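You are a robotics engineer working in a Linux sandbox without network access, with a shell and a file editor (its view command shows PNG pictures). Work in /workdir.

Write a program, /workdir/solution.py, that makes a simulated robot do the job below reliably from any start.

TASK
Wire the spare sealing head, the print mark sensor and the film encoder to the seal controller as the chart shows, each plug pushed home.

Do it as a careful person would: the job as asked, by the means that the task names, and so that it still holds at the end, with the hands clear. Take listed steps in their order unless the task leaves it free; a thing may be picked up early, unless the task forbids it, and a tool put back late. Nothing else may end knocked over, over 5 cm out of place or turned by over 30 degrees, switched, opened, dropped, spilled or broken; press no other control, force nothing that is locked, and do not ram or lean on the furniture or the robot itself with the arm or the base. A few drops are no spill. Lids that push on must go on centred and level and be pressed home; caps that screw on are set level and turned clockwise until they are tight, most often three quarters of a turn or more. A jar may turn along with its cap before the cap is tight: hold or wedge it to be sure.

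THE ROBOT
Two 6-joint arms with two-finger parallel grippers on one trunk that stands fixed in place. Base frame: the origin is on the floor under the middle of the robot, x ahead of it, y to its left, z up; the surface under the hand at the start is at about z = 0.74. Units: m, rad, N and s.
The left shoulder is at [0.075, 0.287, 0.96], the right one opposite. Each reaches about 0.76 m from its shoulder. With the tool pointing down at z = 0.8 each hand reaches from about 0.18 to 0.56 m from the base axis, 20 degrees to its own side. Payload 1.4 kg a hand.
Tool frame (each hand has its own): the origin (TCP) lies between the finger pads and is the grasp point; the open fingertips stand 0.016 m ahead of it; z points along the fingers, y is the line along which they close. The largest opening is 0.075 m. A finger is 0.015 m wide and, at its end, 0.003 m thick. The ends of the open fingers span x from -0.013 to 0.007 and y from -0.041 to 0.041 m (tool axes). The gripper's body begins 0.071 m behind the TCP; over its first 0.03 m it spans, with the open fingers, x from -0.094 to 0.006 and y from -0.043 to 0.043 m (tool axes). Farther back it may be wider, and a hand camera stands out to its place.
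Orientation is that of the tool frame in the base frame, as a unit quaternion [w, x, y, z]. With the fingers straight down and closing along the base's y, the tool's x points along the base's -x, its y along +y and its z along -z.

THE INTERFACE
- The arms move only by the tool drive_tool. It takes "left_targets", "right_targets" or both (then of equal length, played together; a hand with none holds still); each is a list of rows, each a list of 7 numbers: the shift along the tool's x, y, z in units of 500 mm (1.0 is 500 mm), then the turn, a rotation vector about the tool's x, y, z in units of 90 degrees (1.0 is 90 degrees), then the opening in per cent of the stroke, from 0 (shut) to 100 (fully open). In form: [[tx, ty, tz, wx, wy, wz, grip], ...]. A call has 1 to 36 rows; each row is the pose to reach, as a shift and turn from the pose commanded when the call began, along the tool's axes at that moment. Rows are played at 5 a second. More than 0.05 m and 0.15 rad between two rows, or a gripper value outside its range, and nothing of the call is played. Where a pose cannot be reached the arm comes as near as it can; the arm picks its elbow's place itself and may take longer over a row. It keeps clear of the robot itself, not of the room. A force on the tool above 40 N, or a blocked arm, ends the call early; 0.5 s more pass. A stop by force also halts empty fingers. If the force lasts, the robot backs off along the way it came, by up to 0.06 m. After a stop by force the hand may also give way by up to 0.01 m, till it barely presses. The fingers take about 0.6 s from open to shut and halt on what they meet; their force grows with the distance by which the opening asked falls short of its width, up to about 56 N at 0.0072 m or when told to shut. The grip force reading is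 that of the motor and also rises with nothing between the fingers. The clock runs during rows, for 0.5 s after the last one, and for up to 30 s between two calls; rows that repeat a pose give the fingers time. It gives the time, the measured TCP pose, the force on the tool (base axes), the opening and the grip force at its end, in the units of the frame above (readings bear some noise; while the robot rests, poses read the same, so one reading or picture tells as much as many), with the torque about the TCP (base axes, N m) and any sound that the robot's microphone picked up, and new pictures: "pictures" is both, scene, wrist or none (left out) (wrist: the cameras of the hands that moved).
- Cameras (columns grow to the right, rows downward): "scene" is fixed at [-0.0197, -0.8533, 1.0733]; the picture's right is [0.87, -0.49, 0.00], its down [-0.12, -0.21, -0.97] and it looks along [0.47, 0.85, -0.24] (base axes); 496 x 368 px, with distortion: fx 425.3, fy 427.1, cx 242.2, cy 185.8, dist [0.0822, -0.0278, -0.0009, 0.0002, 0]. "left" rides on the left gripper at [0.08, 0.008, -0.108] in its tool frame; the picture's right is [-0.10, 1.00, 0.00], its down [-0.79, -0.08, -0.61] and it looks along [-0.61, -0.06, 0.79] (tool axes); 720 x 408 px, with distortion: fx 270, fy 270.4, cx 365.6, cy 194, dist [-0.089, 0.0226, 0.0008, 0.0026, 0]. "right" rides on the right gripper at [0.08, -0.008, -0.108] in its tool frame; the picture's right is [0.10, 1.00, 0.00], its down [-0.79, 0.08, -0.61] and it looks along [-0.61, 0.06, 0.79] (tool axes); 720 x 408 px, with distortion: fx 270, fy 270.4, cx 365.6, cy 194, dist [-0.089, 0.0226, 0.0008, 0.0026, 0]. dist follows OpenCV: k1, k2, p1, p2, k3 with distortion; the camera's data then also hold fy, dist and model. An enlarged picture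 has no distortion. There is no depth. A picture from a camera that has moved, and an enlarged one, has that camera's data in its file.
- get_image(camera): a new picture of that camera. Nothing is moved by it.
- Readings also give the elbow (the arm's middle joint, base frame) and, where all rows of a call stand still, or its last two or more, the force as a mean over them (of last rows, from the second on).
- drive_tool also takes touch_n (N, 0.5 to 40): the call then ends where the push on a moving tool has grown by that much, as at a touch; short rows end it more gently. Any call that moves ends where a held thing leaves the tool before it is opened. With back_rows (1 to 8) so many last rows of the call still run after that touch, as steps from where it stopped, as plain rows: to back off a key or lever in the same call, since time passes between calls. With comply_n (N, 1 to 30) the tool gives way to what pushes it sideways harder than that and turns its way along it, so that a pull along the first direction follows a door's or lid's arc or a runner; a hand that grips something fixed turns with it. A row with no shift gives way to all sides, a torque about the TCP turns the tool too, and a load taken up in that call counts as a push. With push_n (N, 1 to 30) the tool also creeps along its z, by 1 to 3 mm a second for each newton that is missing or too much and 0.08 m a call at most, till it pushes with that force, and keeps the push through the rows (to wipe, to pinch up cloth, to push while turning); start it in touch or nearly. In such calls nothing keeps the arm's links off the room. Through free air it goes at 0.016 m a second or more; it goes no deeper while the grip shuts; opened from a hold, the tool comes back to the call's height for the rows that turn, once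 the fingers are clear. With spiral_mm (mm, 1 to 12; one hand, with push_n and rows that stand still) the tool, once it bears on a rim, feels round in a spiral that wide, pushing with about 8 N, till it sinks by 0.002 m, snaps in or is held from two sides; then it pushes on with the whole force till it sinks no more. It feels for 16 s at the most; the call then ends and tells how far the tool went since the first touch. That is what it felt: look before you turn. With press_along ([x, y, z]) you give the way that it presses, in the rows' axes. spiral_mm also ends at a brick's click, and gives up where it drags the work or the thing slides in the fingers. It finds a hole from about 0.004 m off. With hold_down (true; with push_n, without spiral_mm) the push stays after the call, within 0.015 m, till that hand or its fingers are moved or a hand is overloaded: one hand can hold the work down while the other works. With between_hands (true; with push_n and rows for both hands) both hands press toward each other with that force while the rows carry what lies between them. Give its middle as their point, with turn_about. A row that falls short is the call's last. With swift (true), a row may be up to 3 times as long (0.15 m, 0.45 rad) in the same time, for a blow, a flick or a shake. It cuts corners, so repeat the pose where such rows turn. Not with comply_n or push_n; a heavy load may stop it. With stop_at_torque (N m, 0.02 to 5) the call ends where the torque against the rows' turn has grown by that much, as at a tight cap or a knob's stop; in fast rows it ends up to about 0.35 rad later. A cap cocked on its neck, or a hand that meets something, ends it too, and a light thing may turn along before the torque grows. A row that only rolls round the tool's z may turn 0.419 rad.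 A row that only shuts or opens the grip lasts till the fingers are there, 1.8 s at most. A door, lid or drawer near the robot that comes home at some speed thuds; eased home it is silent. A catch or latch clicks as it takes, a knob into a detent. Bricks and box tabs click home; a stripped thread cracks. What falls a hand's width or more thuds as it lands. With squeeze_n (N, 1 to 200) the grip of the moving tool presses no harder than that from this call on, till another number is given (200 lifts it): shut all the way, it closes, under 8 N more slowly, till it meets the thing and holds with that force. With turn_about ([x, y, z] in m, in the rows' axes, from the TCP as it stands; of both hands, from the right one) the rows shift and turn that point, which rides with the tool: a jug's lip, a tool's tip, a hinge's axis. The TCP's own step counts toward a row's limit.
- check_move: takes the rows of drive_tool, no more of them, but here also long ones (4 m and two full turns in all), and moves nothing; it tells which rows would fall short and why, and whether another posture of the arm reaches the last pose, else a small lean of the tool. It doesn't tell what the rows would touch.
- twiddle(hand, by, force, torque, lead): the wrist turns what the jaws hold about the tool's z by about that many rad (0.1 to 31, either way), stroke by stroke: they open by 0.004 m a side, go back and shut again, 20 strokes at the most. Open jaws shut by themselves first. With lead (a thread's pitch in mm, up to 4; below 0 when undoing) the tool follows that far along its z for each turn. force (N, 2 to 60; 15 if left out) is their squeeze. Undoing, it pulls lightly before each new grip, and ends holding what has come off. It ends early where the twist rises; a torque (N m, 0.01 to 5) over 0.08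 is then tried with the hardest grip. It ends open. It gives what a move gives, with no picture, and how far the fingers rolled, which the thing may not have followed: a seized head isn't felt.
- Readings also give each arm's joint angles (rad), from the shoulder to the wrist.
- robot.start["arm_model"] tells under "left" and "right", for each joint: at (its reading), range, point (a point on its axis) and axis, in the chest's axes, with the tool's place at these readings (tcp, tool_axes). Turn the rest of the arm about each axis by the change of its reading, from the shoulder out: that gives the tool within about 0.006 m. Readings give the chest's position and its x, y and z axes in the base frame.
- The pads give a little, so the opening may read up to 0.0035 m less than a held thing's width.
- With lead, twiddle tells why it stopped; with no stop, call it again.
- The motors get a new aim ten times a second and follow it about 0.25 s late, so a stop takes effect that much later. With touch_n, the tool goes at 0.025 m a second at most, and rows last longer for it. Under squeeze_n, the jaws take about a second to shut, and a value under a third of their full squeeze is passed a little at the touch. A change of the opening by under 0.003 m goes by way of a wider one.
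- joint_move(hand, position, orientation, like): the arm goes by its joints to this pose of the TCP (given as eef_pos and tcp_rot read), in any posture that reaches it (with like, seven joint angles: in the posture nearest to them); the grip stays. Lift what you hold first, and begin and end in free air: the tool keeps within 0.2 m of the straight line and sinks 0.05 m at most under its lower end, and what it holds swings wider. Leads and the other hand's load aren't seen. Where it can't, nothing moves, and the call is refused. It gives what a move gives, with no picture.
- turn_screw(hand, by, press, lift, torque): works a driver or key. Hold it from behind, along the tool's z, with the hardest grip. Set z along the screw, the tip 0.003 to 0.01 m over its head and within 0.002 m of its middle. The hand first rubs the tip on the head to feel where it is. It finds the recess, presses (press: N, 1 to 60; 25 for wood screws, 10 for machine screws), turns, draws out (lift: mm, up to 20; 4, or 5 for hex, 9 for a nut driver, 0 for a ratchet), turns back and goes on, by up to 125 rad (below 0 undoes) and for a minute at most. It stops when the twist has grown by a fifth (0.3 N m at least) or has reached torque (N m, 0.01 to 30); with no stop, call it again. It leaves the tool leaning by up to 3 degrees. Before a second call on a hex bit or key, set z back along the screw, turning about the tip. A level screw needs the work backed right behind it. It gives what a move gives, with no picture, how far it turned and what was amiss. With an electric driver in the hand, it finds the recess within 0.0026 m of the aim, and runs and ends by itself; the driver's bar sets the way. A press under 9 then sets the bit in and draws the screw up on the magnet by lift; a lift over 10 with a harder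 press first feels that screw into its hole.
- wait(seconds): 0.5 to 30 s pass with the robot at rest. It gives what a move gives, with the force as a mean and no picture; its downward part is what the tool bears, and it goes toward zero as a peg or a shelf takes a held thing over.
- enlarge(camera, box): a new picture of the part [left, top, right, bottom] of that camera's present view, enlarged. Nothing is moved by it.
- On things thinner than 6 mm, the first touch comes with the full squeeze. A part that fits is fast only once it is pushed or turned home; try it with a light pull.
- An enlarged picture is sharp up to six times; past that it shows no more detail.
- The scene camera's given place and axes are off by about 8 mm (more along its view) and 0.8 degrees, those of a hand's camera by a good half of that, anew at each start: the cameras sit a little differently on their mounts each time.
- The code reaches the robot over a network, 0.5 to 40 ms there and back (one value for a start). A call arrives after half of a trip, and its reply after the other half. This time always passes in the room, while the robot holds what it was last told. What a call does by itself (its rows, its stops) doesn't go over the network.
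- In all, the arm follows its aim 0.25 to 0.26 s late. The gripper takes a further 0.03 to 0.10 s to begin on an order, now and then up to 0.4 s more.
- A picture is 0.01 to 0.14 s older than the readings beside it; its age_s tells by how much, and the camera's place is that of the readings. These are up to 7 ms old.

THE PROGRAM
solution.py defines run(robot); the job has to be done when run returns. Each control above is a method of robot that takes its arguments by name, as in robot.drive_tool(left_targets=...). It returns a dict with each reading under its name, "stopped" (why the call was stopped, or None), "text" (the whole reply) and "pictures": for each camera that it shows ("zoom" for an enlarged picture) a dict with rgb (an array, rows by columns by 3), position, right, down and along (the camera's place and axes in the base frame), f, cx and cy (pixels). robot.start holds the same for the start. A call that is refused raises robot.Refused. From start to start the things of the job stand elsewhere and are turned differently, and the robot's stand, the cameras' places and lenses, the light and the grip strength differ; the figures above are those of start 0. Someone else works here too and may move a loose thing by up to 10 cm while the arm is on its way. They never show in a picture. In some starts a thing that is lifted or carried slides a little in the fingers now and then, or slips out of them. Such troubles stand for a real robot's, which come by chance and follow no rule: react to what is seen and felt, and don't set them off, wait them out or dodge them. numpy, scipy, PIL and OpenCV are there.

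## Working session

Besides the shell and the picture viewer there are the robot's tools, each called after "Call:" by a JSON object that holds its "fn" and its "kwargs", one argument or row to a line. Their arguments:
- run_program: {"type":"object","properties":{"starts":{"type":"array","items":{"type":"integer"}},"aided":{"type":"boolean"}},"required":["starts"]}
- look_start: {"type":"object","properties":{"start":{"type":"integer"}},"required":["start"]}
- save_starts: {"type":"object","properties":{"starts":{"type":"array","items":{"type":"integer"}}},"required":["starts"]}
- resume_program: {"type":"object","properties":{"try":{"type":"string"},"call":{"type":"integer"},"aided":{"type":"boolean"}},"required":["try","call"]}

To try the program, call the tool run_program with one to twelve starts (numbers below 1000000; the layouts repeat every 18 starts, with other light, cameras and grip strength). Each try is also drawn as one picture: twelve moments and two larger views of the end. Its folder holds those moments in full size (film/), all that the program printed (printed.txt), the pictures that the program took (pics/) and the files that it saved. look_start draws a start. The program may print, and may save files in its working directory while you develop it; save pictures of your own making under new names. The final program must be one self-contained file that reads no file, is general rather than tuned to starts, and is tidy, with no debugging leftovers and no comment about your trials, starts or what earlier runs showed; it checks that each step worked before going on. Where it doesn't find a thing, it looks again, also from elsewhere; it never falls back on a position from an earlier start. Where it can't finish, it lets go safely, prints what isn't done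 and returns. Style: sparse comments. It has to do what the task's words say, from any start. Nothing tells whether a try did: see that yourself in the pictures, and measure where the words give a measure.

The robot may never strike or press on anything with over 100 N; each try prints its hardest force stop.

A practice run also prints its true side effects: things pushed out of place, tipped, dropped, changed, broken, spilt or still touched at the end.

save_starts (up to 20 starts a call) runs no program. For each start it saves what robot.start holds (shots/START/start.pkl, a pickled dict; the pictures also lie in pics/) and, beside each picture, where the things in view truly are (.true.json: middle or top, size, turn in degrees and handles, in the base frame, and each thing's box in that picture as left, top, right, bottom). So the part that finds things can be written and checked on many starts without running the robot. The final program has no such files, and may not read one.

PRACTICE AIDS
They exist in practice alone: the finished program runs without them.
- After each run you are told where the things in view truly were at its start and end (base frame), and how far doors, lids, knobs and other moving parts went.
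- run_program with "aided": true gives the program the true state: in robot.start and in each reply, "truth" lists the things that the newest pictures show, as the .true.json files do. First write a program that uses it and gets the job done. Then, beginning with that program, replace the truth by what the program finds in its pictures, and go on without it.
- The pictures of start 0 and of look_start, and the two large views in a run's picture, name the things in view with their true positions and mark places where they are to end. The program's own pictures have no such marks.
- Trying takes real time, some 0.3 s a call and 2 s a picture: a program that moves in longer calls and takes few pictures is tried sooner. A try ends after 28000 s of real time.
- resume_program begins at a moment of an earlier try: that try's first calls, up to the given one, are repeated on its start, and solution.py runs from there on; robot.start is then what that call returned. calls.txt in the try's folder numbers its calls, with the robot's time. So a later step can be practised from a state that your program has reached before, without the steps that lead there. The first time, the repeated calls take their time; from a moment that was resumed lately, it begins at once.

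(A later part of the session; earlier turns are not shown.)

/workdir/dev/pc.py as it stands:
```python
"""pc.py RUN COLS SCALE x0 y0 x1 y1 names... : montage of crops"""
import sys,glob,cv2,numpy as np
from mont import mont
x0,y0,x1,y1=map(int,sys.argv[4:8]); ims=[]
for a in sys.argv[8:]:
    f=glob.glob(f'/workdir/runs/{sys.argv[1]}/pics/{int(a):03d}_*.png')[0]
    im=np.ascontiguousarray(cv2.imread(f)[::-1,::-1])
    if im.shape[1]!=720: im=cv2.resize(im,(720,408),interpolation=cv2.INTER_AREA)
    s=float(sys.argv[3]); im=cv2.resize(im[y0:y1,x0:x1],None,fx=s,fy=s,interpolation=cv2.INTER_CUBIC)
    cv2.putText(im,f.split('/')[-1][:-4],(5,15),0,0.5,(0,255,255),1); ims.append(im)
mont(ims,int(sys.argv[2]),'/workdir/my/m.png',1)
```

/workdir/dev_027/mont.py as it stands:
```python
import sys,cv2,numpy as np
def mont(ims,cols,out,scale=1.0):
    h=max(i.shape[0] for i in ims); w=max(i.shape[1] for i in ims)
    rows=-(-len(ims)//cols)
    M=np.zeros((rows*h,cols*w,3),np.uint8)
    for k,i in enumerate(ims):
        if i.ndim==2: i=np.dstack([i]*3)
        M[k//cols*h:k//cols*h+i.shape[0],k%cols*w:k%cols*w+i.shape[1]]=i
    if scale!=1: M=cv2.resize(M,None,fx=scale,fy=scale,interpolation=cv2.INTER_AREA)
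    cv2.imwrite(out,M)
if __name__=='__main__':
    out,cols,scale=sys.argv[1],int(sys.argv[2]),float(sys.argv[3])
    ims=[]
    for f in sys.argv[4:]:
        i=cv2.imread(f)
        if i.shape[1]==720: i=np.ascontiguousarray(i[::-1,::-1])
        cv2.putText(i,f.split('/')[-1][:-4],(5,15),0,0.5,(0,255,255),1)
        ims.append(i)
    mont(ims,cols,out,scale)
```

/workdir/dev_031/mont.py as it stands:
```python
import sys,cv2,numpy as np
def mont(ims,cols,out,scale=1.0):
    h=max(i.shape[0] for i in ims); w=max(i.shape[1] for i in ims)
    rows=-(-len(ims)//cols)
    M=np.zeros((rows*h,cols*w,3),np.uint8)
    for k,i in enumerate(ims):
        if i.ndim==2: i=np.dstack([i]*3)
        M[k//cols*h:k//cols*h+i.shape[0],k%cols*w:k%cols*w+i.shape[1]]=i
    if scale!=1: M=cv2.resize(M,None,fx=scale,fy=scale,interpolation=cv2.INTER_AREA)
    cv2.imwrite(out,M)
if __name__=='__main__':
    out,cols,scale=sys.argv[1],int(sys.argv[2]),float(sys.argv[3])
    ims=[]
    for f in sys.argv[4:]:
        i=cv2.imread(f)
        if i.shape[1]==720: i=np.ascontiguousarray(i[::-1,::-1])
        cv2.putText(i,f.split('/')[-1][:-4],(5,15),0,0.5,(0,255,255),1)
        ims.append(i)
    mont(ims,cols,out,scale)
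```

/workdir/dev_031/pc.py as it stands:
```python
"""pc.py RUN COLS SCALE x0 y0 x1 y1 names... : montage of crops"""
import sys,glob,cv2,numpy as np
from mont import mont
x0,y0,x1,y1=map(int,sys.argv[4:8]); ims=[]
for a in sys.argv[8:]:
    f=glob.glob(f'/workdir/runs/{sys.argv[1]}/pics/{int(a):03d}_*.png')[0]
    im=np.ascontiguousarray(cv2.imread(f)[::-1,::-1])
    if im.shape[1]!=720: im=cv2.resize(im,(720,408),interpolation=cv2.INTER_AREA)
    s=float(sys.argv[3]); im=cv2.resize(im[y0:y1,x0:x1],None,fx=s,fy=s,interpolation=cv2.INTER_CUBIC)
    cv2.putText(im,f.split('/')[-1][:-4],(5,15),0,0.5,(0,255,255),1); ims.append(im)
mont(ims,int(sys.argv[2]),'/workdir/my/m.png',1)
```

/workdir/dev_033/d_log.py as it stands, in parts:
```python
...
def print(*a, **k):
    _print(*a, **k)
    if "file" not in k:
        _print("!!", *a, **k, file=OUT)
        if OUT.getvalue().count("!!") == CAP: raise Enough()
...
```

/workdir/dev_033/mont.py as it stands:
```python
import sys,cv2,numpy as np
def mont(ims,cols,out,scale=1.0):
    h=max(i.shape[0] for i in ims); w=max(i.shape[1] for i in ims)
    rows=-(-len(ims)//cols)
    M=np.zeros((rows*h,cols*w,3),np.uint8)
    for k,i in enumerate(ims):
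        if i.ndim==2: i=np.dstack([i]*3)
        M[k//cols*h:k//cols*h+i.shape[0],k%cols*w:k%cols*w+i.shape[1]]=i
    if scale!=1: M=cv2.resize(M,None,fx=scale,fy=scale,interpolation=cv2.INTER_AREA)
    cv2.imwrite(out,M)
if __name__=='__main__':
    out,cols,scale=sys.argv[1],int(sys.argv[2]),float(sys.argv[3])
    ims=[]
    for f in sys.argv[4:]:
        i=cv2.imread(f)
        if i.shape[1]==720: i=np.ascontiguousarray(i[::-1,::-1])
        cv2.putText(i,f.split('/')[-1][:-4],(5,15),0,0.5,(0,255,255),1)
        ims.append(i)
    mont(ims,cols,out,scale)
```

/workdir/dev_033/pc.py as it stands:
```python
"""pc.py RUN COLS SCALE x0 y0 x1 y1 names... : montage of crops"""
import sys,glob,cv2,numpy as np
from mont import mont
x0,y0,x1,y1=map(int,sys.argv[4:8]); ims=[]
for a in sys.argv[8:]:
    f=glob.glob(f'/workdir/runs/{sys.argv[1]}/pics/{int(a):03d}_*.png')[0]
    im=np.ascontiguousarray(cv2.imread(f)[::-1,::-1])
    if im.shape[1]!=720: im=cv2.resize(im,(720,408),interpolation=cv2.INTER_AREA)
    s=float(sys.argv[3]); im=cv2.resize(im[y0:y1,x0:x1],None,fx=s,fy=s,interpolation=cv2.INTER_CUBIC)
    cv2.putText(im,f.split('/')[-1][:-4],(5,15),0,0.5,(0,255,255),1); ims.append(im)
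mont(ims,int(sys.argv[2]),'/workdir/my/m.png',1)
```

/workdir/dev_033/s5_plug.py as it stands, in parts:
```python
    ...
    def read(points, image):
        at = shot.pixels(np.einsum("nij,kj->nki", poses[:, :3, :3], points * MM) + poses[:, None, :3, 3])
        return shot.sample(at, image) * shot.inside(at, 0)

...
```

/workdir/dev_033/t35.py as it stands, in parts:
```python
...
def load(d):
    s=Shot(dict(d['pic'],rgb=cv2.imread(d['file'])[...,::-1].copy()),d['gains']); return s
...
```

View /workdir/my/m.png

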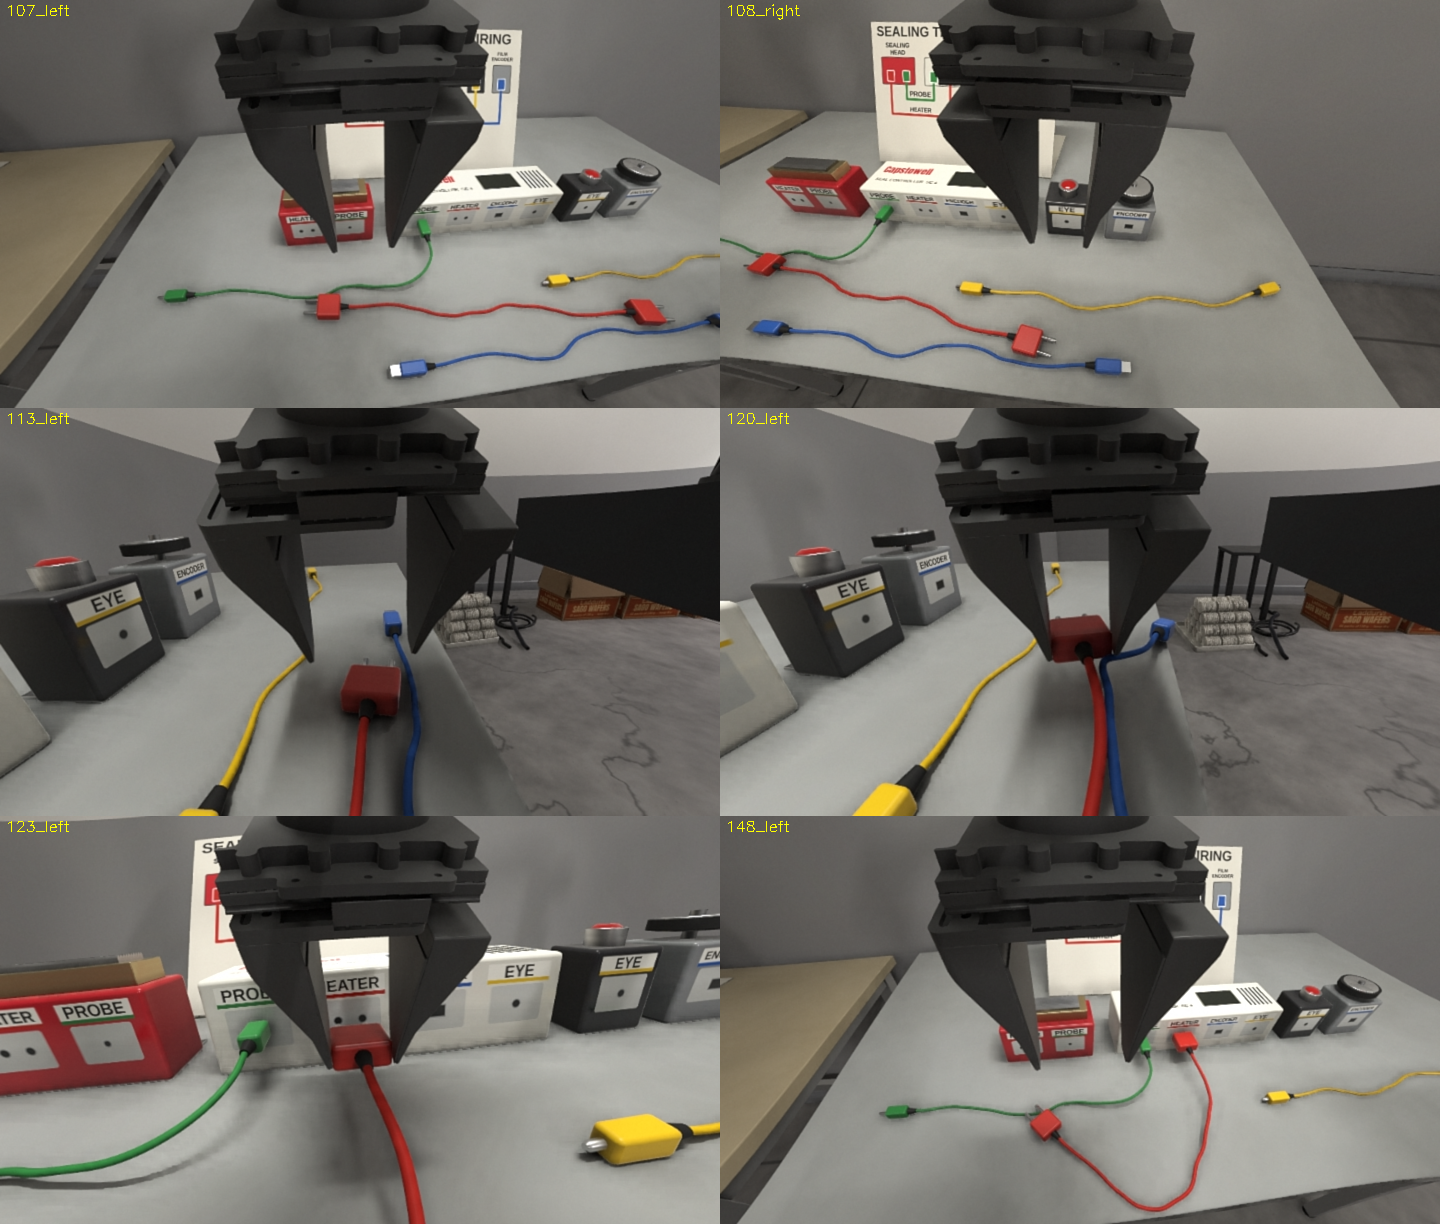

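```bash
cd /workdir/runs; for d in 0[12][0-9]_start*; do n=${d##*start}; if [ $((n%18)) -eq 15 ] && [ -f $d/trace.txt ]; then echo == $d; grep -A7 -E "STEP connect 35 " $d/trace.txt | grep -E "STEP|grip|down|width|hold" | cut -c1-130 | head -8; fi; done; cd /workdir/dev; python pc.py 033_start70143 2 1 0 0 720 408 114 121 && echo ok
```

```text
== 017_start15
#47 STEP connect 35 t=117
#51   grip 2.4 left y24 l0 t30 H59
#52   down miss [-0.8  0.6 -5.3]
#54   width -1.2
#57     held 0.70 [ 9.  -0.2 -1.4] mm [-0.6 -0.6 -0.5] deg#57   hold [-34.8  -0.3  17.2] mm [0.5 0.3 0.5] deg room 13.8
#60   hold [-35.1  -0.2  17.3] mm [0.4 0.3 0.6] deg room 14.1
== 019_start15
#49 STEP connect 35 t=78
#53   grip 4.0 left y12 l9 t30  53
#54   down miss [ 0.6  0.5 -4.1]
#56   width -0.4
#59     held 0.67 [ 5.3 -0.6 -0.5] mm [-7.4 -1.4 -0.6] deg#59   hold [-33.   -1.6  14.3] mm [7.3 1.3 0.6] deg room 10.4
#62   hold [-32.4  -0.4  16. ] mm [1.8 3.1 1.1] deg room 9.6
#159 STEP connect 35 t=198
#162   grip 0.2 left y0 l0 t30  44
== 021_start33
#85 STEP connect 35 t=147
#89   grip 3.1 left y24 l0 t30 H59
#90   down miss [-0.6  1.9 -5.5]
#92   width -0.5
#95     held 0.60 [13.3  1.3  5.4] mm [-2.6 -0.8  2.9] deg#95   hold [-41.1   0.4  10.5] mm [ 2.5  0.8 -2.9] deg room 17.7
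#98   hold [-40.8   0.4   9.6] mm [ 1.6  0.  -2.1] deg room 17.8
== 025_start429
#114 STEP connect 35 t=162
#118   grip 3.1 left y24 l0 t30 H59
#119   down miss [-1.3  2.5 -7.2]
#121   width 1.0
#124     held 0.56 [ 7.8 -3.7  5.7] mm [ 2.  -1.2 -8.9] deg#124   hold [-35.7  -1.6  10.5] mm [-2.   1.2  8.9] deg room 10.4
#127   hold [-38.4  -0.9  10.2] mm [0.  0.6 5.1] deg room 14.3
ok
```

View /workdir/my/m.png

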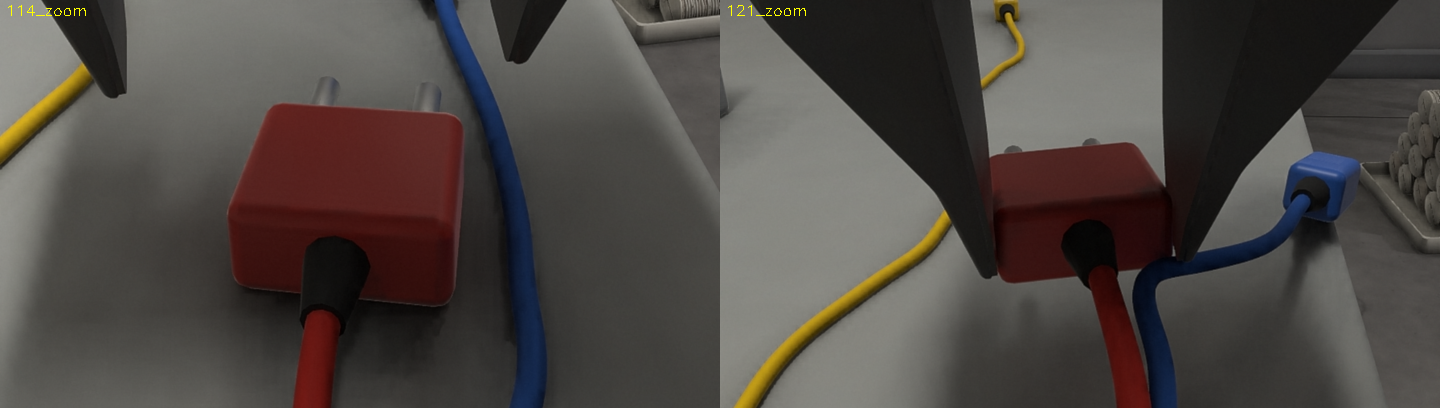

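```bash
cd /workdir/runs; python - <<'E'
import glob,re,numpy as np
rows=[]
for f in sorted(glob.glob('02[0-5]_start*/trace.txt')):
    g=None
    for l in open(f):
        if '  grip ' in l: g=l.split('grip')[1].strip()
        m=re.search(r'down miss \[(.*)\]',l)
        if m: miss=[float(v) for v in m.group(1).split()]
        m=re.search(r'  width (\S+)',l)
        if m and 'cable' not in l: w=float(m.group(1)); pend=True
        m=re.search(r'held (\S+) \[(.*?)\] mm \[(.*?)\] deg',l)
        if m and 'pend' in dir() and pend:
            pend=False; d=[float(v) for v in m.group(2).split()]
            rows.append((f[:14],g,miss,w,d))
        if 'STEP' in l: pend=False
d=np.array([r[4] for r in rows]); M=np.array([r[2] for r in rows]); W=np.array([r[3] for r in rows])
print(len(rows)); print('held shift pct',np.percentile(d,[2,10,50,90,98],axis=0).round(1)); print('miss z',np.percentile(M[:,2],[2,10,50,90,98])); print('width',np.percentile(W,[2,10,50,90,98,100]))
cost=np.array([float(r[1].split()[0]) for r in rows]); print('cost',np.percentile(cost,[50,75,90,95,100]))
for r in rows:
    if r[4][2]>3.5 or r[3]>0.3: print(r)
E
```

```text
415
held shift pct [[-3.8 -0.8 -3.2]
 [-2.4 -0.3 -1.7]
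 [ 0.   0.   0.4]
 [ 1.9  0.4  1.5]
 [ 4.1  1.3  2.4]]
miss z [-7.92  -4.9   -2.3   -0.8    0.372]
width [-1.3 -1.2 -1.  -0.8 -0.6  1. ]
cost [0.   0.3  0.9  1.33 3.9 ]
('021_start108/t', '1.4 right y0 l0 t30  32', [0.2, -2.1, -3.8], -0.9, [-1.1, -0.3, 3.9])
('021_start33/tr', '3.1 left y24 l0 t30 H59', [-0.6, 1.9, -5.5], -0.5, [13.3, 1.3, 5.4])
('025_start429/t', '3.1 left y24 l0 t30 H59', [-1.3, 2.5, -7.2], 1.0, [7.8, -3.7, 5.7])
```

```bash
cd /workdir/dev; cat > t41.py <<'E'
import glob,re,pickle,numpy as np
for f in sorted(glob.glob('../runs/0[12][0-9]_start*/trace.txt')):
    if f[8:11]<'017': continue
    L=None; g=None
    T=open(f).read().split('\n')
    for k,l in enumerate(T):
        if '  grip ' in l: g=l.split('grip')[1].strip()
        m=re.match(r'#(\d+)   down miss \[(.*)\]',l)
        if m and g and ('H' in g or ' l0 ' not in g):
            L=L or pickle.load(open(f.replace('trace.txt','log.pkl'),'rb'))
            i=int(m.group(1)); h=g.split()[1]
            P=np.array([L[j][2][h+'_eef_pos'] for j in (i,i+1,i+2)])*1e3
            held=next((re.search(r'held \S+ \[(.*?)\] mm',t).group(1) for t in T[k:k+3] if 'held' in t),'')
            print(f[8:20],g,'| miss',m.group(2),'| dz',np.diff(P[:,2]).round(1),'| held',held, '| F',L[i][2][h+'_force'][2],L[i+1][2][h+'_force'][2],L[i+2][2][h+'_force'][2])
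E
python t41.py | cut -c1-170 | (grep H; echo) | head -40; python t41.py | grep -v H | wc -l
```

```text
017_start0/t 1.3 left y12 l0 t30 H35 | miss  1.6  1.3 -5.2 | dz [-7.6  0.2] | held  2.3 -0.1  5.2 | F 0.2 -0.9 0.5
017_start12/ 0.9 left y0 l0 t30 H32 | miss -1.3 -2.1 -2.9 | dz [-3.8 -0.4] | held 0.7 0.  0.4 | F 0.2 0.0 -0.6
017_start12/ 0.9 left y0 l0 t30 H50 | miss -2.4  0.7 -3.1 | dz [-3.8 -0.3] | held  | F 0.8 -0.4 0.9
017_start15/ 2.4 left y24 l0 t30 H59 | miss -0.8  0.6 -5.3 | dz [-3.6 -1.5] | held  9.  -0.2 -1.4 | F 0.1 0.3 0.0
017_start2/t 0.9 right y0 l0 t30 H31 | miss -0.9 -0.2 -2.8 | dz [-4.6 -0.1] | held -1.3 -0.3  2.  | F 0.3 0.6 0.0
017_start7/t 1.2 right y0 l9 t30 H32 | miss -0.8 -0.2 -2.2 | dz [ 0.1 41.9] | held  | F 0.2 -0.3 0.3
017_start7/t 0.9 right y0 l0 t30 H31 | miss 1.3 3.2 2.7 | dz [-0.4  0.6] | held 12.5 -0.8  4.3 | F 0.3 0.6 0.8
018_start1/t 0.9 left y0 l0 t30 H50 | miss -2.3  0.  -4.7 | dz [-5.5 -0.6] | held  0.5 -0.   0.6 | F -0.3 0.1 0.0
018_start16/ 0.9 left y0 l0 t30 H50 | miss -0.9  1.2 -1.8 | dz [-0.1 42.8] | held  | F 0.8 0.8 -0.7
018_start16/ 0.9 left y0 l0 t30 H50 | miss -1.9  0.4 -2.3 | dz [-2.1 -0.2] | held -2.2  0.1  1.3 | F 0.2 0.2 2.7
018_start6/t 0.9 left y0 l0 t30 H50 | miss -2.1 -2.1 -2.2 | dz [-1.4 -0.6] | held -1.4 -0.   0.1 | F 0.0 1.5 0.5
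018_start7/t 1.2 right y0 l9 t30 H32 | miss -0.8 -0.6 -2.6 | dz [-3.2  0.4] | held  | F -0.8 0.5 0.5
018_start7/t 0.9 right y0 l0 t30 H31 | miss -1.6 -0.3 -2.9 | dz [-4.  -0.3] | held  | F 0.4 -0.8 0.4
018_start7/t 0.9 left y0 l0 t30 H50 | miss -0.3  1.7 -2.8 | dz [-4.2 -0.4] | held  | F -1.0 -0.8 2.2
018_start8/t 1.4 right y0 l9 t30 H32 | miss -2.3  0.1 -1.3 | dz [-2.4  0.3] | held  0.1 -0.1  0.6 | F -0.6 0.5 0.1
019_start8/t 1.4 right y0 l9 t30 H32 | miss -1.9 -1.1 -0.9 | dz [ 0.2 42.2] | held  0.2 -1.2 -2.2 | F 0.6 0.8 -0.3
020_start8/t 1.4 right y0 l9 t30 H32 | miss -2.5 -0.8 -1.4 | dz [-2.5  0. ] | held -0.4 -0.9 -0.2 | F -0.2 0.0 1.2
021_start108 1.6 left y12 l9 t30 H35 | miss -0.3 -0.  -6.3 | dz [-11.6   3.1] | held  3.  -0.4  3.  | F -0.5 -0.6 0.6
021_start20/ 3.9 left y0 l-9 t30 H26 | miss -0.2  2.4 -4.4 | dz [-6.5  0.2] | held 1.2 0.5 2.4 | F -1.5 0.7 0.3
021_start20/ 0.9 left y0 l0 t30 H50 | miss -1.5  0.4 -2.  | dz [-3.  -0.1] | held -0.9 -0.1  0.9 | F 0.0 -0.3 1.3
021_start26/ 0.9 right y0 l0 t30 H31 | miss -0.7  0.2 -0.8 | dz [-0.3 41.8] | held  1.7 -0.3 -2.1 | F 0.8 0.6 0.7
021_start33/ 3.1 left y24 l0 t30 H59 | miss -0.6  1.9 -5.5 | dz [-11.4   0.5] | held 13.3  1.3  5.4 | F 0.7 -0.7 0.5
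021_start33/ 0.9 left y0 l0 t30 H50 | miss  0.   1.8 -1.  | dz [-0.5 40.8] | held  0.5 -0.1 -1.  | F 0.2 1.6 -0.7
021_start42/ 0.9 left y0 l0 t30 H50 | miss -2.5  1.  -4.1 | dz [-4.3 -0.9] | held 3.1 0.1 1.1 | F 0.8 -0.4 0.6
021_start58/ 1.0 left y0 l0 t30 H50 | miss  0.2  0.  -2.7 | dz [-4.8  0.2] | held  | F -0.4 0.9 0.9
021_start63/ 0.9 left y0 l0 t30 H50 | miss -0.3  0.9 -1.3 | dz [-1.3 42.5] | held -0.1  0.   0.6 | F -0.2 0.4 -0.4
021_start79/ 1.2 right y0 l9 t30 H32 | miss -1.7 -0.2 -3.  | dz [-3.9  0.8] | held  | F -0.1 -0.1 2.0
021_start79/ 0.9 right y0 l0 t30 H31 | miss -0.6 -0.5 -1.7 | dz [ 0.1 42.9] | held  | F 1.3 1.4 -0.8
021_start79/ 0.9 left y0 l0 t30 H50 | miss -0.5  1.  -1.8 | dz [-0.1 42. ] | held  | F 1.1 2.1 -0.9
021_start79/ 2.6 right y0 l9 t30 H26 | miss -2.3 -1.7 -3.7 | dz [-0.1 -0.5] | held  0.4 -0.8 -4.3 | F 0.4 3.7 2.7
021_start84/ 0.9 left y0 l0 t30 H50 | miss -0.9 -2.  -3.2 | dz [-5.2  0.4] | held 2.  0.1 3.1 | F -0.2 0.8 -0.6
021_start95/ 1.0 left y0 l0 t30 H50 | miss -0.5  0.6 -3.5 | dz [-3.6 -0.4] | held  | F 0.0 0.7 1.3
022_start169 1.2 right y0 l9 t30 H32 | miss -2.3  0.4 -3.7 | dz [-4.3 -0.1] | held  | F -0.2 0.4 2.2
022_start169 0.9 right y0 l0 t30 H31 | miss -1.4  0.9 -3.  | dz [-4.1 -0.5] | held  | F 0.8 0.4 0.9
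022_start169 0.9 right y0 l0 t30 H31 | miss -2.2  1.3 -2.4 | dz [-2.8  0.1] | held 1.9 0.2 0.3 | F -0.3 0.3 0.1
022_start230 0.9 left y0 l0 t30 H32 | miss -0.1  0.6 -1.5 | dz [-0.5 44.4] | held -0.1 -0.3 -1.9 | F 0.0 0.3 -0.5
022_start230 0.9 left y0 l0 t30 H50 | miss -2.8 -0.2 -4.7 | dz [-5.8 -0.3] | held  1.1 -0.   1.9 | F -0.6 0.2 -0.1
022_start671 0.9 left y0 l0 t30 H32 | miss -1.1  0.4 -3.1 | dz [-1.9 -1. ] | held  1.9 -1.2 -1.6 | F 1.2 0.6 1.4
023_start120 0.9 left y0 l0 t30 H50 | miss -3.9 -1.4 -3.1 | dz [-2.5 -0.4] | held -1.   0.  -0.1 | F 0.0 0.6 0.3
023_start120 0.9 left y0 l0 t30 H32 | miss -7.5  1.2 -4.4 | dz [-5.  -0.1] | held -1.  -0.4  0.6 | F 0.7 0.0 1.6
128
```

```bash
cd /workdir; cmp solution.py solution_033.py && echo same; ls dev dev_033 | head -80; wc -l solution.py
```

```text
same
dev:
base.py
build.sh
cal0.pkl
d_log.py
d_res.py
d_sync.py
d_test.py
d_test2.py
d_tug.py
e1.py
e10.py
e2.py
e3.py
e4.py
e5.py
e6.py
e7.py
e8.py
e9.py
e_common.py
ed.py
est0.pkl
est1.pkl
est10.pkl
est11.pkl
est12.pkl
est13.pkl
est14.pkl
est15.pkl
est16.pkl
est17.pkl
est2.pkl
est3.pkl
est4.pkl
est5.pkl
est6.pkl
est7.pkl
est8.pkl
est9.pkl
final.sh
lib.py
mont.py
mount0.pkl
mount1.pkl
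mount10.pkl
mount11.pkl
mount12.pkl
mount13.pkl
mount14.pkl
mount15.pkl
mount16.pkl
mount17.pkl
mount2.pkl
mount3.pkl
mount4.pkl
mount5.pkl
mount6.pkl
mount7.pkl
mount8.pkl
mount9.pkl
pc.py
pv.py
pw.py
rec_017_start0.pkl
rec_017_start2.pkl
rec_017_start9.pkl
rect.py
rep.py
replay.py
rig0.pkl
rig1.pkl
s0_geom.py
s1_shot.py
s2_rig.py
s3_kin.py
s4_fingers.py
s5_plug.py
s6_hand.py
s7_grip.py
1565 solution.py
```

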